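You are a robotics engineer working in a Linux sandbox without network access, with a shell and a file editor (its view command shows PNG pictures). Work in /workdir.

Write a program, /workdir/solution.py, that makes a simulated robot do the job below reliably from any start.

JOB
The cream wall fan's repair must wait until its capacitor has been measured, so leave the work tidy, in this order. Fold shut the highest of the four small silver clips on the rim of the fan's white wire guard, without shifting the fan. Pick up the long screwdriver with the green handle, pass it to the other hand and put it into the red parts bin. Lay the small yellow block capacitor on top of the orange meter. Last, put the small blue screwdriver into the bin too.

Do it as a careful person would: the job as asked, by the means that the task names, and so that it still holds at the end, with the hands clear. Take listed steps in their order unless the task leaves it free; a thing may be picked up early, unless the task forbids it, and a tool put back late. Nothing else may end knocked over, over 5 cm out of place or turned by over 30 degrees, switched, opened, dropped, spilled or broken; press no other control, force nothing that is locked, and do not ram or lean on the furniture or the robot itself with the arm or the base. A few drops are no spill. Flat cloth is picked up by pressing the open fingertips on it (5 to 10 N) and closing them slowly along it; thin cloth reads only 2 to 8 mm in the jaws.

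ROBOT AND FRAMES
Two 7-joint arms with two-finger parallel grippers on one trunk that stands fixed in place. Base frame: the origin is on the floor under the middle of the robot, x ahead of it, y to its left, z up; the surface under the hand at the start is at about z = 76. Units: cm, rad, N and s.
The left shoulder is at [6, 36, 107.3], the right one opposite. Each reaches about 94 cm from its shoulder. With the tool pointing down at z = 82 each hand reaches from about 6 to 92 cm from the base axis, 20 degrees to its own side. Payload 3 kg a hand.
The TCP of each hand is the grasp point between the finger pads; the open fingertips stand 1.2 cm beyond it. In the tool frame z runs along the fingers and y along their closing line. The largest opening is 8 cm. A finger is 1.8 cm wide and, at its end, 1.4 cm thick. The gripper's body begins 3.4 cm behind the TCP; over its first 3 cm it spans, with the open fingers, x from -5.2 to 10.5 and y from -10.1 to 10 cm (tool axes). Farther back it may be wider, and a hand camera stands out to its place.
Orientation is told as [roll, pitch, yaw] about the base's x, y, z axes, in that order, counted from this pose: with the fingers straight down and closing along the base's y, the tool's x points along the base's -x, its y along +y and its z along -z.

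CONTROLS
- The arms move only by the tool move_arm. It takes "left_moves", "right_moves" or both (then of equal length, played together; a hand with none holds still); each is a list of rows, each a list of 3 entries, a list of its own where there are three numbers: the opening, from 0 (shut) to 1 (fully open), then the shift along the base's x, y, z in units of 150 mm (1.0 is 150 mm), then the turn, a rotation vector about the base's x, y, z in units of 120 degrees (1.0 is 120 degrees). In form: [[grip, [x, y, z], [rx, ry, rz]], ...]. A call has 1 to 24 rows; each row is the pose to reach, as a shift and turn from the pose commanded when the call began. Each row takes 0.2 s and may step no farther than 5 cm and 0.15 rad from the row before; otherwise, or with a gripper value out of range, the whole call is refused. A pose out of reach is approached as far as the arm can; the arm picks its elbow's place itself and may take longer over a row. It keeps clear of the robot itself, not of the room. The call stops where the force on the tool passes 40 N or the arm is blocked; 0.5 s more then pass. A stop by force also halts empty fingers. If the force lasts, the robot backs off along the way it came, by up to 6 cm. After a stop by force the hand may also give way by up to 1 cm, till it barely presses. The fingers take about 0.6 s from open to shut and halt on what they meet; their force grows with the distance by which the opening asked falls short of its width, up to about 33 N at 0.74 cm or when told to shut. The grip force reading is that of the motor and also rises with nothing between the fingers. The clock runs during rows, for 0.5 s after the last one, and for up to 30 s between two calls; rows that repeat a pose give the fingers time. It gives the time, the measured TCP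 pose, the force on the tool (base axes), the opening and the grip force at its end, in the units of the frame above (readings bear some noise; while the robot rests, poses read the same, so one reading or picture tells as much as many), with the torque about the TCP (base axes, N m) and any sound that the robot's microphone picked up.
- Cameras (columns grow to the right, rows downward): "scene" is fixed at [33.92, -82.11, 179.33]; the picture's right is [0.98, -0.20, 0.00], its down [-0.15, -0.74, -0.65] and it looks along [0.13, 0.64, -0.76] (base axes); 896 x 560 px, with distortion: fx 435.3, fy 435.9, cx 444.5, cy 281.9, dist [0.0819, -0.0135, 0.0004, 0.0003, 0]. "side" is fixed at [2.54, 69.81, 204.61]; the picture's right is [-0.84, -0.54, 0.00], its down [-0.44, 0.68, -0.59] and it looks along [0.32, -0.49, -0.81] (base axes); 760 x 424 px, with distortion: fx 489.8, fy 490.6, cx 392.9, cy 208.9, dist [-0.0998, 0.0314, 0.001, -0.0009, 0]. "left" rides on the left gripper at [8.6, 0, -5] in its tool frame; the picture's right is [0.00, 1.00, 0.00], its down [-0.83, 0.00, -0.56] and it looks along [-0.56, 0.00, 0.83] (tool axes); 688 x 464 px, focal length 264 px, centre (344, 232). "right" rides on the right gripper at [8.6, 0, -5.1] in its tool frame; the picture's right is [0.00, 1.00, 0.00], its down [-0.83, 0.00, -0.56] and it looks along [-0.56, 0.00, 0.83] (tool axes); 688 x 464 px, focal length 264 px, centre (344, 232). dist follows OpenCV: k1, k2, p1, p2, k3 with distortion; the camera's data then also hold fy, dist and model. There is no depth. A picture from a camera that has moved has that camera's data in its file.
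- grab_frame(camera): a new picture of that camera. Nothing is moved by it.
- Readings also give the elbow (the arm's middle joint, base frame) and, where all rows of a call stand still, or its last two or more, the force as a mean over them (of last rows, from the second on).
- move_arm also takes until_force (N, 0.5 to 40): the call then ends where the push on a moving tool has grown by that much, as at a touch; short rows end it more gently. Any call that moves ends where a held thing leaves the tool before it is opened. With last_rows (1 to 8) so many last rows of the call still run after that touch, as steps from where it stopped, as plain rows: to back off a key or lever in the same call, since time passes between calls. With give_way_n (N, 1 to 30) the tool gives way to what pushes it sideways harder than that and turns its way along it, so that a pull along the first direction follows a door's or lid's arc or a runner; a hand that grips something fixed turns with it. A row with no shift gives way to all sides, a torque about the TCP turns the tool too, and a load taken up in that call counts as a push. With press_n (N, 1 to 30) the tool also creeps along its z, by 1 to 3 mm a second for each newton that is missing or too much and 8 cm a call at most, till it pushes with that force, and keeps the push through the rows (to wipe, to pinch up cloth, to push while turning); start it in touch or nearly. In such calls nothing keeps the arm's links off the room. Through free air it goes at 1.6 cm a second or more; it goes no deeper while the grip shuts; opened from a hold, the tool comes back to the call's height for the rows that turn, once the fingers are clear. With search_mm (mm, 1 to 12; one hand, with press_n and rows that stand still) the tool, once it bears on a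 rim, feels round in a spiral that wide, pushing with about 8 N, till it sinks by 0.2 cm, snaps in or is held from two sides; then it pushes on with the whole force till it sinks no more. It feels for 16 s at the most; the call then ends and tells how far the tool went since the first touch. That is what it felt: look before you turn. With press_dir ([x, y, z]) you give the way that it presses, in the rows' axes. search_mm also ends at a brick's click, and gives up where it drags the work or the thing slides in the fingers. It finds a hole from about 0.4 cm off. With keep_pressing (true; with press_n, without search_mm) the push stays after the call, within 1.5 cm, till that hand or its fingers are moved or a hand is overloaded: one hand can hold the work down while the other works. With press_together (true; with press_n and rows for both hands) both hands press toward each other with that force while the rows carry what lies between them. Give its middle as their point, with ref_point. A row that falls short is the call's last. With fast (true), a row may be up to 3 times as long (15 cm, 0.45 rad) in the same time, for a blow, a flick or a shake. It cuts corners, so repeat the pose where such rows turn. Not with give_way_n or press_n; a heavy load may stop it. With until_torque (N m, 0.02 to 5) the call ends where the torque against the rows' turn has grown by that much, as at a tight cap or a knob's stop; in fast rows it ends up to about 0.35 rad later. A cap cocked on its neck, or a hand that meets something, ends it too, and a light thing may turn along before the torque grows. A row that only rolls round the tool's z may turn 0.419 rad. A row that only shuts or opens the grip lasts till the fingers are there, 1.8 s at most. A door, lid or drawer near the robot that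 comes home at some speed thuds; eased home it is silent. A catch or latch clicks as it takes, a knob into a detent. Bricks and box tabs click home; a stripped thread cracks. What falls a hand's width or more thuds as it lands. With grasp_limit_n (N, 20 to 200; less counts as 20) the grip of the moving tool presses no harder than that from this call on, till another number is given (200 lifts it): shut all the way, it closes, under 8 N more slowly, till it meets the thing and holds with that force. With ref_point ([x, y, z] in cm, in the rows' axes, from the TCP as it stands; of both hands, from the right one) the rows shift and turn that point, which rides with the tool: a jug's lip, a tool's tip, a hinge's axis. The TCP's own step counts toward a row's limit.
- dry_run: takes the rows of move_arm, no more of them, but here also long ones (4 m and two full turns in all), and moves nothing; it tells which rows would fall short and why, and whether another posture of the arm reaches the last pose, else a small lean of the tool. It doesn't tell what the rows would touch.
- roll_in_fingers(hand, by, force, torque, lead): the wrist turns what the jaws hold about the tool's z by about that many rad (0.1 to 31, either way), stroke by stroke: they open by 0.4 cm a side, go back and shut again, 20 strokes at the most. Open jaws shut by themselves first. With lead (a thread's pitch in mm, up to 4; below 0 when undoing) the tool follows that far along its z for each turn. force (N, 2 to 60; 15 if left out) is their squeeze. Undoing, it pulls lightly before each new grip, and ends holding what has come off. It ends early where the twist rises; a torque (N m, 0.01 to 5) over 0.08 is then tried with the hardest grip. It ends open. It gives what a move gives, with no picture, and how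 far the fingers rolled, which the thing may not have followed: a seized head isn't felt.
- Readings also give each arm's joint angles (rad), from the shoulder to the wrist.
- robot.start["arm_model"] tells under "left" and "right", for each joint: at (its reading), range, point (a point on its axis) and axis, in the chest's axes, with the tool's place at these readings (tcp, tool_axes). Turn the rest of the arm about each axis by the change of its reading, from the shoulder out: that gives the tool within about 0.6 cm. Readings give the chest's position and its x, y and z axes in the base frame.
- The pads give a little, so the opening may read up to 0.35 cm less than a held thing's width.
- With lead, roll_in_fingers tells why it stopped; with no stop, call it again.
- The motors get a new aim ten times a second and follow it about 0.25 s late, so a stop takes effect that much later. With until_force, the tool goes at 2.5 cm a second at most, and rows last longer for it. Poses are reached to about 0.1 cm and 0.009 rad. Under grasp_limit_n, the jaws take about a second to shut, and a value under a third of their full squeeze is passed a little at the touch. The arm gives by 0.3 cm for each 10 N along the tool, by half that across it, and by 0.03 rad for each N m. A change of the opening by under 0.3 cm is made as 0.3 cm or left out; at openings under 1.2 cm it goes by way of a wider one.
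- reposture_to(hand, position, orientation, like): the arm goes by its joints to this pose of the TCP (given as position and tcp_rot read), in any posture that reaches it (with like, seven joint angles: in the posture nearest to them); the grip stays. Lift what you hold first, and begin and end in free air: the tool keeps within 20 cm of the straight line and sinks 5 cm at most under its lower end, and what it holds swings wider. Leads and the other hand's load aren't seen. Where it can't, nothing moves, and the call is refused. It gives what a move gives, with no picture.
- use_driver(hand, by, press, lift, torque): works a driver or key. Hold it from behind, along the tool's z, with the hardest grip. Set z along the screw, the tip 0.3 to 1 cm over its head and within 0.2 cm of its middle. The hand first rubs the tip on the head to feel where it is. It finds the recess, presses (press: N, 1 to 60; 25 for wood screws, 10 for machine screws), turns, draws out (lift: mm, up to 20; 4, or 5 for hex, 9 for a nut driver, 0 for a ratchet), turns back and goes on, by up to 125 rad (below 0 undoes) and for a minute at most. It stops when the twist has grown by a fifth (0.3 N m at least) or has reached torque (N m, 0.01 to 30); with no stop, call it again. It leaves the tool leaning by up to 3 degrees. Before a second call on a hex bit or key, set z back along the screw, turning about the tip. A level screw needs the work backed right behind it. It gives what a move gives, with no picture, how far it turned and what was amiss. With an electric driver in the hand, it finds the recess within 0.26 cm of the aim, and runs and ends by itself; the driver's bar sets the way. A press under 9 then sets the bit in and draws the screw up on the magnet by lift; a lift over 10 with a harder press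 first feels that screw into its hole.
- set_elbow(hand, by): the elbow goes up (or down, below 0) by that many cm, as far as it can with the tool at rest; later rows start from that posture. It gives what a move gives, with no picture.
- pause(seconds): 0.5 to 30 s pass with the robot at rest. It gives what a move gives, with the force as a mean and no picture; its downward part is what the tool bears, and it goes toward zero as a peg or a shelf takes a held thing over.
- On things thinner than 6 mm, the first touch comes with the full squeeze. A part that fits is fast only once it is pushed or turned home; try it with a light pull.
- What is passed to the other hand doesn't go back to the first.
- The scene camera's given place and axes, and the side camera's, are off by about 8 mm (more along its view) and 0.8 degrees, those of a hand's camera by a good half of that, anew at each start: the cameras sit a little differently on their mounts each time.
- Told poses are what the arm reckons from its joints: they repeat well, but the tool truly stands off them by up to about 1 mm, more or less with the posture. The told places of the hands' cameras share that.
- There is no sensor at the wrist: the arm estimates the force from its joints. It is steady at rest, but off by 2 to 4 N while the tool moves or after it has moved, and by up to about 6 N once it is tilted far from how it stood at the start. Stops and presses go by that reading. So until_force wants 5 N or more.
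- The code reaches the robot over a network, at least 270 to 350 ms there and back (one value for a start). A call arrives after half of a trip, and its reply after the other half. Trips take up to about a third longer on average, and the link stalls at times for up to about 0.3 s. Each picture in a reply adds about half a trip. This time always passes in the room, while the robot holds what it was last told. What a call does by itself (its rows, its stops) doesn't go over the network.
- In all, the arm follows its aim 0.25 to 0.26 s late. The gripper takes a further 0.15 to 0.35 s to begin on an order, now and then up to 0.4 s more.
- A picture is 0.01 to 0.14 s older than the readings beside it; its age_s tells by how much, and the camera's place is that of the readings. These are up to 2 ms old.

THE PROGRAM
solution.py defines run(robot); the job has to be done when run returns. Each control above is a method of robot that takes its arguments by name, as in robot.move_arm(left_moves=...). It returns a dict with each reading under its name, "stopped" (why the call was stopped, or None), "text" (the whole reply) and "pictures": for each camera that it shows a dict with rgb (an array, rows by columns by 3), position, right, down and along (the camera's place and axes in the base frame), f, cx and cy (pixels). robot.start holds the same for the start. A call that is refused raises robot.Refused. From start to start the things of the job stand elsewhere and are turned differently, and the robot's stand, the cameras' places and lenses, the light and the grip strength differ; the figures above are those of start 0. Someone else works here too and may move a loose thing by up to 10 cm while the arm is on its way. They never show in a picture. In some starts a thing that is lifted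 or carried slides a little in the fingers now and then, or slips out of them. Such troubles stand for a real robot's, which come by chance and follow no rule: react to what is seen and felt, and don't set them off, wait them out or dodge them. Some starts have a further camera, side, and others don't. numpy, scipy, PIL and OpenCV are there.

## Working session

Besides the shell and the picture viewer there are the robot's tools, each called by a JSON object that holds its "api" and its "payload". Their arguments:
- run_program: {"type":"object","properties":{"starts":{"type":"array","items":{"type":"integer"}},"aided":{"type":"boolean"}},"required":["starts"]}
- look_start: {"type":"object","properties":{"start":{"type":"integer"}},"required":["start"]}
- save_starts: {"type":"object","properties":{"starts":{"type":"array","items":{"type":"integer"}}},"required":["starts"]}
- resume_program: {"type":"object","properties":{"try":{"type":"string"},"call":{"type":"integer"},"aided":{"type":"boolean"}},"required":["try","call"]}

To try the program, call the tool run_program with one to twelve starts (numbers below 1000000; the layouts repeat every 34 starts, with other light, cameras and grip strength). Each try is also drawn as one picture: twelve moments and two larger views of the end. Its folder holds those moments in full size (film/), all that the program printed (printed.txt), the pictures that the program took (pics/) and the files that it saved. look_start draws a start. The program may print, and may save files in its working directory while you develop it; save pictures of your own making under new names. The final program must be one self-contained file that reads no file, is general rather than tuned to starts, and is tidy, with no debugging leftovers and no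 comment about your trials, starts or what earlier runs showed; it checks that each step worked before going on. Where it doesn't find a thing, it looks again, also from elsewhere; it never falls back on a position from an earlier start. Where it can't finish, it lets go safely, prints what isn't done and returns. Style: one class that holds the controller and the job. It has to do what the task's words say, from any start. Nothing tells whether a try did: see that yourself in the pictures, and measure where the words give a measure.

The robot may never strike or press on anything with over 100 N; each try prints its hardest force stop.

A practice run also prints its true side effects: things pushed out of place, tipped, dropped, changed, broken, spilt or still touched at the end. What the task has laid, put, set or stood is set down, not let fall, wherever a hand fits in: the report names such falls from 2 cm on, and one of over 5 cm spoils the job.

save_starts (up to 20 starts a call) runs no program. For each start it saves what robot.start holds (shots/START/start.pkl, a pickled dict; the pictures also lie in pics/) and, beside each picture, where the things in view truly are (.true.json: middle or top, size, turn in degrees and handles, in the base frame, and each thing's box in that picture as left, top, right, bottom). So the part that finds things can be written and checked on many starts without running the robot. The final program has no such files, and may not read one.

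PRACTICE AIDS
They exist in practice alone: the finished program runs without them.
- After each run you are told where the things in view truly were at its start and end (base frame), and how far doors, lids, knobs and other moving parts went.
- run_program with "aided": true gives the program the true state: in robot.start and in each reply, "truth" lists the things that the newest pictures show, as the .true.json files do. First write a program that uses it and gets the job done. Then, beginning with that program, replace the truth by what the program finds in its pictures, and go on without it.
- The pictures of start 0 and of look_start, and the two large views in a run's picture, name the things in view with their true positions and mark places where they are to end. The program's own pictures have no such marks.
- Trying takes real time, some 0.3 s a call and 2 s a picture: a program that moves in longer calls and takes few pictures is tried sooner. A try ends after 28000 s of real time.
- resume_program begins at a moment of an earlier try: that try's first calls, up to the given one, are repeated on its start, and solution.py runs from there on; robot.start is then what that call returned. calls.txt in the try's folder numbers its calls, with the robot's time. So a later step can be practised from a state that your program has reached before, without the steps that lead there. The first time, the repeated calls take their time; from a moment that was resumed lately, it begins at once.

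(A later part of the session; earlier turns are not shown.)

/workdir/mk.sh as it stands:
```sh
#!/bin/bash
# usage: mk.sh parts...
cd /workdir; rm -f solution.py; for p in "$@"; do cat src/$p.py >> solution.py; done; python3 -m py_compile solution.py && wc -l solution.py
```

{"api": "run_program", "payload": {"starts": [74,75,76,79,81,85,86,89,90,91,94,95]}}

```text
start 74: the program ran to its end; ended at 385 s after 146 calls; force stops 0; side effects: none; picture: runs/034_start74/film.png
truly, at the start (base frame, cm): upper loop-side guard clip middle [88.3, 32.6, 106.0], turned to 80.0 degrees (shut 0.0, open 80.0); green screwdriver middle [93.2, -20.3, 77.4], turned 11.0 degrees; odds bin middle [42.6, -7.5, 82.2], turned 177.0 degrees; old capacitor middle [58.7, -12.6, 76.9], turned -57.0 degrees; capacitor meter middle [46.6, 21.9, 78.3], turned 146.0 degrees; small blue screwdriver middle [36.6, -38.9, 76.8], turned 29.0 degrees
truly, at the end (base frame, cm): upper loop-side guard clip middle [89.2, 32.9, 106.3], turned to 0.1 degrees (shut 0.0, open 80.0); green screwdriver middle [42.8, -6.9, 77.6], turned -93.0 degrees; odds bin middle [42.6, -7.5, 82.2], turned 177.0 degrees; old capacitor middle [46.5, 21.6, 80.5], turned -34.0 degrees; capacitor meter middle [46.6, 21.9, 78.3], turned 146.0 degrees; small blue screwdriver middle [40.8, -4.8, 78.3], turned -4.0 degrees
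truly, parts that move: upper loop-side guard clip turns from 0 (shut) to 80 (open) degrees: 80 at the start, 0.1 to 80 on the way, 0.1 at the end; meter test key slides from 0 (shut) to 2 (open) mm: -0 at the start, -0 to -0 on the way, -0 at the end; fan head turns from 0 (shut) to 35 (open) degrees: 0.1 at the start, 0.1 to 0.1 on the way, 0.1 at the end; meter needle turns from 0 (shut) to 90 (open) degrees: 0 at the start, 0 to 0 on the way, 0 at the end; fan rotor turns from 0 (shut) to 360 (open) degrees: -0 at the start, -0 to -0 on the way, -0 at the end; fan tilt joint turns from 0 (shut) to 25 (open) degrees: -0 at the start, -0 to -0 on the way, -0 at the end; lower loop-side guard clip turns from 0 (shut) to 80 (open) degrees: 80 at the start, 80 to 80 on the way, 80 at the end; upper neck-side guard clip turns from 0 (shut) to 80 (open) degrees: 80 at the start, 80 to 80 on the way, 80 at the end
All done.

start 75: the program ran to its end; ended at 384 s after 146 calls; force stops 0; side effects: none; picture: runs/034_start75/film.png
truly, at the start (base frame, cm): upper loop-side guard clip middle [73.3, 32.6, 106.0], turned to 80.0 degrees (shut 0.0, open 80.0); green screwdriver middle [78.2, -20.3, 77.4], turned 11.0 degrees; odds bin middle [31.8, -18.2, 82.2], turned 100.0 degrees; old capacitor middle [23.9, 4.7, 76.9], turned 72.0 degrees; capacitor meter middle [41.6, 31.0, 78.3], turned 64.0 degrees; small blue screwdriver middle [37.9, -44.7, 76.8], turned 143.0 degrees
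truly, at the end (base frame, cm): upper loop-side guard clip middle [74.2, 32.9, 106.3], turned to 0.1 degrees (shut 0.0, open 80.0); green screwdriver middle [31.2, -18.2, 77.4], turned 10.0 degrees; odds bin middle [31.8, -18.2, 82.2], turned 100.0 degrees; old capacitor middle [41.3, 30.8, 80.5], turned -118.0 degrees; capacitor meter middle [41.6, 31.0, 78.3], turned 64.0 degrees; small blue screwdriver middle [34.8, -20.3, 77.9], turned -78.0 degrees
truly, parts that move: upper loop-side guard clip turns from 0 (shut) to 80 (open) degrees: 80 at the start, 0.1 to 80 on the way, 0.1 at the end; fan head turns from 0 (shut) to 35 (open) degrees: 0.1 at the start, 0.1 to 0.1 on the way, 0.1 at the end; fan rotor turns from 0 (shut) to 360 (open) degrees: -0 at the start, -0.1 to -0 on the way, -0.1 at the end; fan tilt joint turns from 0 (shut) to 25 (open) degrees: -0 at the start, -0 to -0 on the way, -0 at the end; pliers handle turns from 0 (shut) to 32 (open) degrees: 0.2 at the start, 0.2 to 0.2 on the way, 0.2 at the end; meter test key slides from 0 (shut) to 2 (open) mm: -0 at the start, -0 to -0 on the way, -0 at the end; lower loop-side guard clip turns from 0 (shut) to 80 (open) degrees: 80 at the start, 80 to 80 on the way, 80 at the end; meter needle turns from 0 (shut) to 90 (open) degrees: 0 at the start, 0 to 0 on the way, 0 at the end
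All done.

start 76: the program ran to its end; ended at 402 s after 157 calls; force stops 0; side effects: none; picture: runs/034_start76/film.png
truly, at the start (base frame, cm): upper loop-side guard clip middle [88.3, 42.7, 106.0], turned to 80.0 degrees (shut 0.0, open 80.0); green screwdriver middle [93.2, -10.2, 77.4], turned 11.0 degrees; odds bin middle [46.3, -1.7, 82.2], turned 8.0 degrees; old capacitor middle [39.2, 26.7, 76.9], turned -166.0 degrees; capacitor meter middle [41.1, 37.4, 78.3], turned 68.0 degrees; small blue screwdriver middle [40.5, -33.1, 76.8], turned 21.0 degrees
truly, at the end (base frame, cm): upper loop-side guard clip middle [89.2, 42.9, 106.3], turned to 0.1 degrees (shut 0.0, open 80.0); green screwdriver middle [46.4, -1.7, 77.6], turned -82.0 degrees; odds bin middle [46.3, -1.7, 82.2], turned 8.0 degrees; old capacitor middle [40.4, 37.4, 80.5], turned -114.0 degrees; capacitor meter middle [40.9, 37.5, 78.3], turned 68.0 degrees; small blue screwdriver middle [45.1, -4.3, 77.8], turned 11.0 degrees
truly, parts that move: upper loop-side guard clip turns from 0 (shut) to 80 (open) degrees: 80 at the start, 0.1 to 80 on the way, 0.1 at the end; meter test key slides from 0 (shut) to 2 (open) mm: -0 at the start, -0 to -0 on the way, -0 at the end; fan head turns from 0 (shut) to 35 (open) degrees: 0.1 at the start, 0.1 to 0.1 on the way, 0.1 at the end; meter needle turns from 0 (shut) to 90 (open) degrees: 0 at the start, 0 to 0 on the way, 0 at the end; fan rotor turns from 0 (shut) to 360 (open) degrees: -0 at the start, -0 to -0 on the way, -0 at the end; fan tilt joint turns from 0 (shut) to 25 (open) degrees: -0 at the start, -0 to -0 on the way, -0 at the end; upper neck-side guard clip turns from 0 (shut) to 80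 (open) degrees: 80 at the start, 80 to 80 on the way, 80 at the end; fan speed knob turns from 0 (shut) to 135 (open) degrees: 0 at the start, 0 to 0 on the way, 0 at the end
Trying to pass the green screwdriver over and put it in the bin: the green left the right hand.
All done.

start 79: the program ran to its end; ended at 387 s after 146 calls; force stops 0; side effects: none; picture: runs/034_start79/film.png
truly, at the start (base frame, cm): upper loop-side guard clip middle [78.3, 32.7, 106.0], turned to 80.0 degrees (shut 0.0, open 80.0); green screwdriver middle [83.2, -20.2, 77.4], turned 11.0 degrees; odds bin middle [34.2, -2.3, 82.2], turned 107.0 degrees; old capacitor middle [26.3, 14.0, 76.9], turned 152.0 degrees; capacitor meter middle [40.9, 29.1, 78.3], turned 162.0 degrees; small blue screwdriver middle [44.5, -34.9, 76.8], turned 54.0 degrees; meter test key middle [43.2, 35.9, 79.8], slid to -0.0 (shut 0.0, open 0.2); meter needle middle [41.0, 25.2, 79.8], turned to 0.0 degrees (shut 0.0, open 90.0)
truly, at the end (base frame, cm): upper loop-side guard clip middle [79.2, 32.9, 106.3], turned to 0.1 degrees (shut 0.0, open 80.0); green screwdriver middle [34.8, 1.4, 77.6], turned -167.0 degrees; odds bin middle [34.1, -2.3, 82.2], turned 107.0 degrees; old capacitor middle [40.5, 28.9, 80.5], turned 161.0 degrees; capacitor meter middle [40.9, 29.1, 78.3], turned 161.0 degrees; small blue screwdriver middle [37.4, -3.6, 77.2], turned 103.0 degrees
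truly, parts that move: upper loop-side guard clip turns from 0 (shut) to 80 (open) degrees: 80 at the start, 0.1 to 80 on the way, 0.1 at the end; meter test key slides from 0 (shut) to 2 (open) mm: -0 at the start, -0 to -0 on the way, -0 at the end; meter needle turns from 0 (shut) to 90 (open) degrees: 0 at the start, 0 to 0 on the way, 0 at the end; fan head turns from 0 (shut) to 35 (open) degrees: 0.1 at the start, 0.1 to 0.1 on the way, 0.1 at the end; pliers handle turns from 0 (shut) to 32 (open) degrees: 0.2 at the start, 0.2 to 0.2 on the way, 0.2 at the end; fan rotor turns from 0 (shut) to 360 (open) degrees: -0 at the start, -0.1 to -0 on the way, -0.1 at the end; fan tilt joint turns from 0 (shut) to 25 (open) degrees: -0 at the start, -0 to -0 on the way, -0 at the end; upper neck-side guard clip turns from 0 (shut) to 80 (open) degrees: 80 at the start, 80 to 80 on the way, 80 at the end
Trying to pass the green screwdriver over and put it in the bin: the green left the left hand.
All done.

start 81: the program ran to its end; ended at 392 s after 152 calls; force stops 0; side effects: none; picture: runs/034_start81/film.png
truly, at the start (base frame, cm): upper loop-side guard clip middle [88.3, 32.7, 106.0], turned to 80.0 degrees (shut 0.0, open 80.0); green screwdriver middle [93.2, -20.2, 77.4], turned 11.0 degrees; odds bin middle [45.3, -13.3, 82.2], turned -157.0 degrees; old capacitor middle [39.2, 23.9, 76.9], turned -17.0 degrees; capacitor meter middle [45.5, 37.7, 78.3], turned 44.0 degrees; small blue screwdriver middle [36.0, -39.8, 76.8], turned -88.0 degrees
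truly, at the end (base frame, cm): upper loop-side guard clip middle [89.3, 32.9, 106.3], turned to 0.1 degrees (shut 0.0, open 80.0); green screwdriver middle [44.9, -12.7, 77.6], turned -68.0 degrees; odds bin middle [45.3, -13.3, 82.2], turned -157.0 degrees; old capacitor middle [45.5, 38.0, 80.5], turned 44.0 degrees; capacitor meter middle [45.5, 37.7, 78.3], turned 44.0 degrees; small blue screwdriver middle [42.0, -11.3, 78.3], turned 23.0 degrees
truly, parts that move: upper loop-side guard clip turns from 0 (shut) to 80 (open) degrees: 80 at the start, 0.1 to 80 on the way, 0.1 at the end; meter test key slides from 0 (shut) to 2 (open) mm: -0 at the start, -0 to -0 on the way, -0 at the end; fan head turns from 0 (shut) to 35 (open) degrees: 0.1 at the start, 0.1 to 0.1 on the way, 0.1 at the end; meter needle turns from 0 (shut) to 90 (open) degrees: 0 at the start, 0 to 0 on the way, 0 at the end; fan rotor turns from 0 (shut) to 360 (open) degrees: -0 at the start, -0 to -0 on the way, 0 at the end; fan tilt joint turns from 0 (shut) to 25 (open) degrees: -0 at the start, -0 to -0 on the way, -0 at the end; upper neck-side guard clip turns from 0 (shut) to 80 (open) degrees: 80 at the start, 80 to 80 on the way, 80 at the end; fan speed knob turns from 0 (shut) to 135 (open) degrees: 0 at the start, 0 to 0 on the way, 0 at the end
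All done.

start 85: the program ran to its end; ended at 523 s after 200 calls; force stops 0; side effects: none; picture: runs/034_start85/film.png
truly, at the start (base frame, cm): upper loop-side guard clip middle [78.3, 27.7, 106.0], turned to 80.0 degrees (shut 0.0, open 80.0); green screwdriver middle [83.2, -25.2, 77.4], turned 11.0 degrees; odds bin middle [33.3, -16.2, 82.2], turned -154.0 degrees; old capacitor middle [27.9, 7.4, 76.9], turned 159.0 degrees; capacitor meter middle [42.0, 27.5, 78.3], turned 178.0 degrees; small blue screwdriver middle [44.3, -39.4, 76.8], turned 42.0 degrees
truly, at the end (base frame, cm): upper loop-side guard clip middle [79.2, 27.9, 106.3], turned to 0.1 degrees (shut 0.0, open 80.0); green screwdriver middle [33.6, -16.9, 77.6], turned 117.0 degrees; odds bin middle [33.3, -16.2, 82.2], turned -154.0 degrees; old capacitor middle [41.7, 27.4, 80.5], turned 177.0 degrees; capacitor meter middle [42.0, 27.5, 78.3], turned 178.0 degrees; small blue screwdriver middle [30.3, -14.9, 77.8], turned 19.0 degrees
truly, parts that move: upper loop-side guard clip turns from 0 (shut) to 80 (open) degrees: 80 at the start, 0.1 to 80 on the way, 0.1 at the end; fan head turns from 0 (shut) to 35 (open) degrees: 0.1 at the start, 0.1 to 0.1 on the way, 0.1 at the end; pliers handle turns from 0 (shut) to 32 (open) degrees: 0.2 at the start, 0.2 to 0.2 on the way, 0.2 at the end; meter test key slides from 0 (shut) to 2 (open) mm: -0 at the start, -0 to -0 on the way, -0 at the end; fan rotor turns from 0 (shut) to 360 (open) degrees: -0 at the start, -0.1 to -0 on the way, -0.1 at the end; fan tilt joint turns from 0 (shut) to 25 (open) degrees: -0 at the start, -0 to -0 on the way, -0 at the end; meter needle turns from 0 (shut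) to 90 (open) degrees: 0 at the start, 0 to 0 on the way, 0 at the end; upper neck-side guard clip turns from 0 (shut) to 80 (open) degrees: 80 at the start, 80 to 80 on the way, 80 at the end
Trying to pass the green screwdriver over and put it in the bin: the green left the right hand.
Trying to pass the green screwdriver over and put it in the bin: the green left the left hand.
Trying to pass the green screwdriver over and put it in the bin: the green had to be moved into the open first.
All done.

start 86: the program ran to its end; ended at 412 s after 165 calls; force stops 0; side effects: none; picture: runs/034_start86/film.png
truly, at the start (base frame, cm): upper loop-side guard clip middle [78.3, 22.7, 106.0], turned to 80.0 degrees (shut 0.0, open 80.0); green screwdriver middle [83.2, -30.2, 77.4], turned 11.0 degrees; odds bin middle [34.8, -19.5, 82.2], turned -178.0 degrees; old capacitor middle [25.6, -3.2, 76.9], turned -167.0 degrees; capacitor meter middle [35.5, 26.7, 78.3], turned 90.0 degrees; small blue screwdriver middle [33.4, -42.9, 76.8], turned -84.0 degrees; fan rotor middle [90.8, 15.5, 92.5], turned to -0.0 degrees (shut 0.0, open 360.0); red motor lead middle [75.5, 10.3, 83.2]; meter test key middle [42.7, 26.7, 79.8], slid to -0.0 (shut 0.0, open 0.2); fan head middle [82.0, 9.6, 86.1], turned to 0.1 degrees (shut 0.0, open 35.0)
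truly, at the end (base frame, cm): green screwdriver middle [34.6, -19.4, 77.6], turned -92.0 degrees; odds bin middle [34.8, -19.5, 82.2], turned -178.0 degrees; old capacitor middle [35.2, 26.0, 80.5], turned -90.0 degrees; capacitor meter middle [35.5, 26.7, 78.3], turned 90.0 degrees; small blue screwdriver middle [32.7, -17.1, 78.3], turned -7.0 degrees
truly, parts that move: upper loop-side guard clip turns from 0 (shut) to 80 (open) degrees: 80 at the start, 0.1 to 80 on the way, 0.1 at the end; fan rotor turns from 0 (shut) to 360 (open) degrees: -0 at the start, -0.1 to -0 on the way, -0.1 at the end; meter test key slides from 0 (shut) to 2 (open) mm: -0 at the start, -0 to -0 on the way, -0 at the end; fan head turns from 0 (shut) to 35 (open) degrees: 0.1 at the start, 0.1 to 0.1 on the way, 0.1 at the end; fan tilt joint turns from 0 (shut) to 25 (open) degrees: -0 at the start, -0 to -0 on the way, -0 at the end; meter needle turns from 0 (shut) to 90 (open) degrees: 0 at the start, 0 to 0 on the way, 0 at the end; upper neck-side guard clip turns from 0 (shut) to 80 (open) degrees: 80 at the start, 80 to 80 on the way, 80 at the end; fan speed knob turns from 0 (shut) to 135 (open) degrees: 0 at the start, 0 to 0 on the way, 0 at the end
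Trying to pass the green screwdriver over and put it in the bin: the green left the right hand.
All done.

start 89: the program ran to its end; ended at 432 s after 158 calls; force stops 0; side effects: none; picture: runs/034_start89/film.png
truly, at the start (base frame, cm): upper loop-side guard clip middle [83.3, 27.6, 106.0], turned to 80.0 degrees (shut 0.0, open 80.0); green screwdriver middle [88.2, -25.3, 77.4], turned 11.0 degrees; odds bin middle [39.7, -22.8, 82.2], turned 92.0 degrees; old capacitor middle [47.9, -2.5, 76.9], turned -33.0 degrees; capacitor meter middle [36.2, 19.3, 78.3], turned 18.0 degrees; small blue screwdriver middle [33.1, -47.9, 76.8], turned -119.0 degrees
truly, at the end (base frame, cm): upper loop-side guard clip middle [84.2, 27.9, 106.3], turned to 0.1 degrees (shut 0.0, open 80.0); green screwdriver middle [39.5, -23.1, 77.6], turned 180.0 degrees; odds bin middle [39.7, -22.8, 82.2], turned 92.0 degrees; old capacitor middle [36.6, 19.9, 80.5], turned 17.0 degrees; capacitor meter middle [36.2, 19.3, 78.3], turned 18.0 degrees; small blue screwdriver middle [41.9, -24.9, 78.3], turned 105.0 degrees
truly, parts that move: upper loop-side guard clip turns from 0 (shut) to 80 (open) degrees: 80 at the start, 0.1 to 80 on the way, 0.1 at the end; meter test key slides from 0 (shut) to 2 (open) mm: -0 at the start, -0 to -0 on the way, -0 at the end; meter needle turns from 0 (shut) to 90 (open) degrees: 0 at the start, 0 to 0 on the way, 0 at the end; fan head turns from 0 (shut) to 35 (open) degrees: 0.1 at the start, 0.1 to 0.1 on the way, 0.1 at the end; fan rotor turns from 0 (shut) to 360 (open) degrees: -0 at the start, -0 to -0 on the way, -0 at the end; fan tilt joint turns from 0 (shut) to 25 (open) degrees: -0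 at the start, -0 to -0 on the way, -0 at the end; upper neck-side guard clip turns from 0 (shut) to 80 (open) degrees: 80 at the start, 80 to 80 on the way, 80 at the end; lower loop-side guard clip turns from 0 (shut) to 80 (open) degrees: 80 at the start, 80 to 80 on the way, 80 at the end
Trying to pass the green screwdriver over and put it in the bin: the green left the right hand.
All done.

start 90: the program ran to its end; ended at 391 s after 150 calls; force stops 0; side effects: none; picture: runs/034_start90/film.png
truly, at the start (base frame, cm): upper loop-side guard clip middle [83.3, 32.7, 106.0], turned to 80.0 degrees (shut 0.0, open 80.0); green screwdriver middle [88.2, -20.2, 77.4], turned 11.0 degrees; odds bin middle [42.7, -17.9, 82.2], turned 122.0 degrees; old capacitor middle [43.0, -1.8, 76.9], turned 170.0 degrees; capacitor meter middle [45.8, 37.3, 78.3], turned -3.0 degrees
truly, at the end (base frame, cm): upper loop-side guard clip middle [84.3, 32.9, 106.3], turned to 0.1 degrees (shut 0.0, open 80.0); green screwdriver middle [42.6, -18.2, 77.6], turned 33.0 degrees; odds bin middle [42.7, -17.9, 82.2], turned 122.0 degrees; old capacitor middle [45.5, 37.4, 80.5], turned 177.0 degrees; capacitor meter middle [45.8, 37.3, 78.3], turned -3.0 degrees; small blue screwdriver middle [43.9, -14.9, 77.8], turned -65.0 degrees
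truly, parts that move: upper loop-side guard clip turns from 0 (shut) to 80 (open) degrees: 80 at the start, 0.1 to 80 on the way, 0.1 at the end; pliers handle turns from 0 (shut) to 32 (open) degrees: 0.2 at the start, 0.2 to 0.2 on the way, 0.2 at the end; meter test key slides from 0 (shut) to 2 (open) mm: -0 at the start, -0 to -0 on the way, -0 at the end; fan head turns from 0 (shut) to 35 (open) degrees: 0.1 at the start, 0.1 to 0.1 on the way, 0.1 at the end; fan rotor turns from 0 (shut) to 360 (open) degrees: -0 at the start, -0 to -0 on the way, -0 at the end; fan tilt joint turns from 0 (shut) to 25 (open) degrees: -0 at the start, -0 to -0 on the way, 0 at the end; lower loop-side guard clip turns from 0 (shut) to 80 (open) degrees: 80 at the start, 80 to 80 on the way, 80 at the end; meter needle turns from 0 (shut) to 90 (open) degrees: 0 at the start, 0 to 0 on the way, 0 at the end
All done.

start 91: the program ran to its end; ended at 386 s after 140 calls; force stops 0; side effects: none; picture: runs/034_start91/film.png
truly, at the start (base frame, cm): upper loop-side guard clip middle [83.3, 32.7, 106.0], turned to 80.0 degrees (shut 0.0, open 80.0); green screwdriver middle [88.2, -20.2, 77.4], turned 11.0 degrees; odds bin middle [40.1, -7.9, 82.2], turned -159.0 degrees; old capacitor middle [30.3, 24.3, 76.9], turned 110.0 degrees; capacitor meter middle [41.7, 31.9, 78.3], turned 22.0 degrees; small blue screwdriver middle [48.1, -31.8, 76.8], turned -83.0 degrees
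truly, at the end (base frame, cm): upper loop-side guard clip middle [84.2, 33.0, 106.3], turned to 0.1 degrees (shut 0.0, open 80.0); green screwdriver middle [42.5, -10.1, 77.6], turned -34.0 degrees; odds bin middle [40.2, -8.1, 82.2], turned -159.0 degrees; old capacitor middle [41.5, 32.2, 80.5], turned 21.0 degrees; capacitor meter middle [41.7, 31.9, 78.3], turned 22.0 degrees; small blue screwdriver middle [38.2, -10.7, 77.2], turned -14.0 degrees
truly, parts that move: upper loop-side guard clip turns from 0 (shut) to 80 (open) degrees: 80 at the start, 0.1 to 80 on the way, 0.1 at the end; pliers handle turns from 0 (shut) to 32 (open) degrees: 0.2 at the start, 0.2 to 0.2 on the way, 0.2 at the end; meter test key slides from 0 (shut) to 2 (open) mm: -0 at the start, -0 to -0 on the way, -0 at the end; fan head turns from 0 (shut) to 35 (open) degrees: 0.1 at the start, 0.1 to 0.1 on the way, 0.1 at the end; fan rotor turns from 0 (shut) to 360 (open) degrees: -0 at the start, -0.1 to -0 on the way, -0.1 at the end; fan tilt joint turns from 0 (shut) to 25 (open) degrees: -0 at the start, -0 to -0 on the way, -0 at the end; meter needle turns from 0 (shut) to 90 (open) degrees: 0 at the start, 0 to 0 on the way, 0 at the end; upper neck-side guard clip turns from 0 (shut) to 80 (open) degrees: 80 at the start, 80 to 80 on the way, 80 at the end
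Trying to pass the green screwdriver over and put it in the bin: the green left the left hand.
All done.

start 94: the program ran to its end; ended at 369 s after 141 calls; force stops 0; side effects: none; picture: runs/034_start94/film.png
truly, at the start (base frame, cm): upper loop-side guard clip middle [78.3, 32.7, 106.0], turned to 80.0 degrees (shut 0.0, open 80.0); green screwdriver middle [83.2, -20.2, 77.4], turned 11.0 degrees; odds bin middle [36.1, -12.4, 82.2], turned -78.0 degrees; old capacitor middle [48.9, 16.2, 76.9], turned 96.0 degrees; capacitor meter middle [35.6, 20.3, 78.3], turned 42.0 degrees; small blue screwdriver middle [41.4, -38.7, 76.8], turned -8.0 degrees; brown switch wire middle [92.0, -5.6, 91.4]
truly, at the end (base frame, cm): upper loop-side guard clip middle [79.2, 32.9, 106.3], turned to 0.1 degrees (shut 0.0, open 80.0); green screwdriver middle [36.0, -12.6, 77.6], turned -168.0 degrees; odds bin middle [36.1, -12.4, 82.2], turned -78.0 degrees; old capacitor middle [35.4, 20.6, 80.5], turned -140.0 degrees; capacitor meter middle [35.6, 20.3, 78.3], turned 42.0 degrees; small blue screwdriver middle [34.0, -14.7, 77.8], turned 96.0 degrees
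truly, parts that move: upper loop-side guard clip turns from 0 (shut) to 80 (open) degrees: 80 at the start, 0.1 to 80 on the way, 0.1 at the end; fan head turns from 0 (shut) to 35 (open) degrees: 0.1 at the start, 0.1 to 0.1 on the way, 0.1 at the end; pliers handle turns from 0 (shut) to 32 (open) degrees: 0.2 at the start, 0.2 to 0.2 on the way, 0.2 at the end; meter test key slides from 0 (shut) to 2 (open) mm: -0 at the start, -0 to -0 on the way, -0 at the end; meter needle turns from 0 (shut) to 90 (open) degrees: 0 at the start, 0 to 0 on the way, 0 at the end; fan rotor turns from 0 (shut) to 360 (open) degrees: -0 at the start, -0.1 to -0 on the way, -0.1 at the end; fan tilt joint turns from 0 (shut) to 25 (open) degrees: -0 at the start, -0 to -0 on the way, -0 at the end; upper neck-side guard clip turns from 0 (shut) to 80 (open) degrees: 80 at the start, 80 to 80 on the way, 80 at the end
All done.

start 95: the program ran to its end; ended at 439 s after 172 calls; force stops 0; side effects: none; picture: runs/034_start95/film.png
truly, at the start (base frame, cm): upper loop-side guard clip middle [78.3, 32.6, 106.0], turned to 80.0 degrees (shut 0.0, open 80.0); green screwdriver middle [83.2, -20.3, 77.4], turned 11.0 degrees; odds bin middle [33.5, -20.8, 82.2], turned 122.0 degrees; old capacitor middle [36.7, -1.6, 76.9], turned -108.0 degrees; capacitor meter middle [33.1, 22.6, 78.3], turned -32.0 degrees; small blue screwdriver middle [46.4, -40.4, 76.8], turned 59.0 degrees
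truly, at the end (base frame, cm): upper loop-side guard clip middle [79.2, 32.9, 106.3], turned to 0.1 degrees (shut 0.0, open 80.0); green screwdriver middle [33.3, -21.0, 77.6], turned 32.0 degrees; odds bin middle [33.5, -20.8, 82.2], turned 122.0 degrees; old capacitor middle [33.4, 22.7, 80.5], turned -32.0 degrees; capacitor meter middle [33.1, 22.6, 78.3], turned -32.0 degrees; small blue screwdriver middle [34.7, -17.9, 77.8], turned -59.0 degrees
truly, parts that move: upper loop-side guard clip turns from 0 (shut) to 80 (open) degrees: 80 at the start, 0.1 to 80 on the way, 0.1 at the end; fan head turns from 0 (shut) to 35 (open) degrees: 0.1 at the start, 0.1 to 0.1 on the way, 0.1 at the end; pliers handle turns from 0 (shut) to 32 (open) degrees: 0.2 at the start, 0.2 to 0.2 on the way, 0.2 at the end; meter test key slides from 0 (shut) to 2 (open) mm: -0 at the start, -0 to -0 on the way, -0 at the end; fan rotor turns from 0 (shut) to 360 (open) degrees: -0 at the start, -0.1 to -0 on the way, -0.1 at the end; fan tilt joint turns from 0 (shut) to 25 (open) degrees: -0 at the start, -0 to -0 on the way, -0 at the end; meter needle turns from 0 (shut) to 90 (open) degrees: 0 at the start, 0 to 0 on the way, 0 at the end; upper neck-side guard clip turns from 0 (shut) to 80 (open) degrees: 80 at the start, 80 to 80 on the way, 80 at the end
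Trying to pass the green screwdriver over and put it in the bin: the green left the right hand.
Trying to lay the capacitor on the meter: the capacitor left the left hand.
All done.
```

View /workdir/runs/034_start79/film.png

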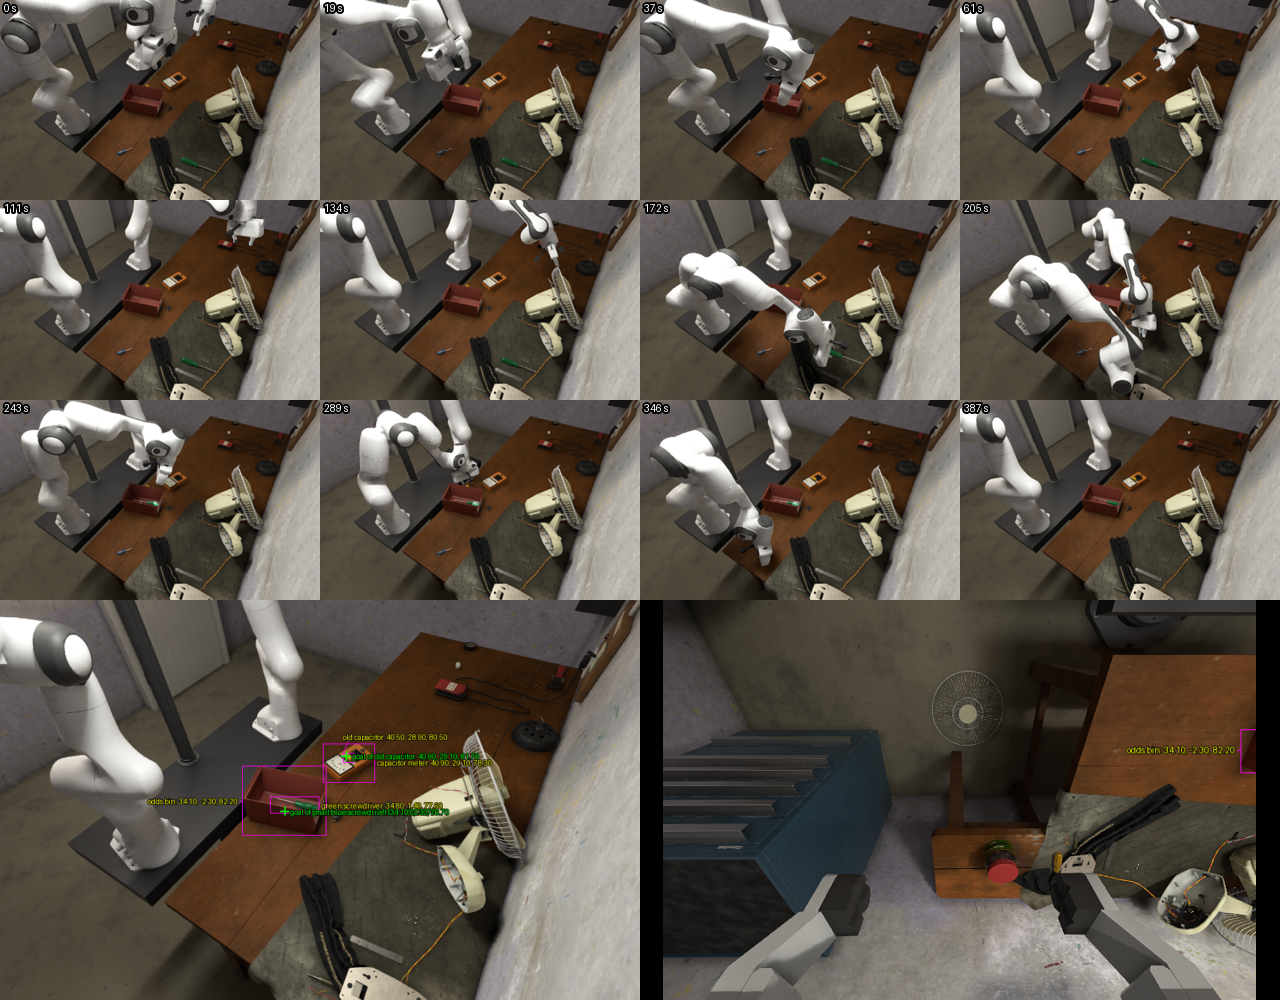

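```bash
cd /workdir; grep -h "left the" runs/0[12]*/log.txt runs/03*/log.txt | grep -v PRINT | cut -c1-75 | awk '{print $2,$3,$6}' | sort | uniq -c | sort -rn | head -30; grep -h -m1 "held thing" runs/032_start10/log.txt | cut -c80-; ls runs/034_start79; tail -5 runs/034_start79/calls.txt
```

```text
      2 put.travel.carry l 87.0]
      1 put.travel.shift.glide r 83.9]
      1 put.travel.shift.glide l 93.1]
      1 put.travel.glide l 102.6]
      1 put.travel.carry l 108.0]
      1 put.travel.carry l 105.9]
      1 put.glide l 91.5]
      1 pick.take.shift.glide r 84.0]
      1 pick.take.shift.glide r 83.2]
      1 hand_over.travel.carry r 93.1]
 0.2, 1.8, -0.6, 0.1, -2.8] stopped in row 7 (right hand): the held thing left the tool; the comma
calls.txt
film
film.png
pics
printed.txt
solution.py
142 374.3 s reposture_to
143 376.1 s move_arm
144 376.4 s grab_frame
145 384.0 s reposture_to
146 386.8 s reposture_to
```

```bash
cd /workdir && ./mk.sh head geom motion cam vis steps dev
```

```text
1268 solution.py
```

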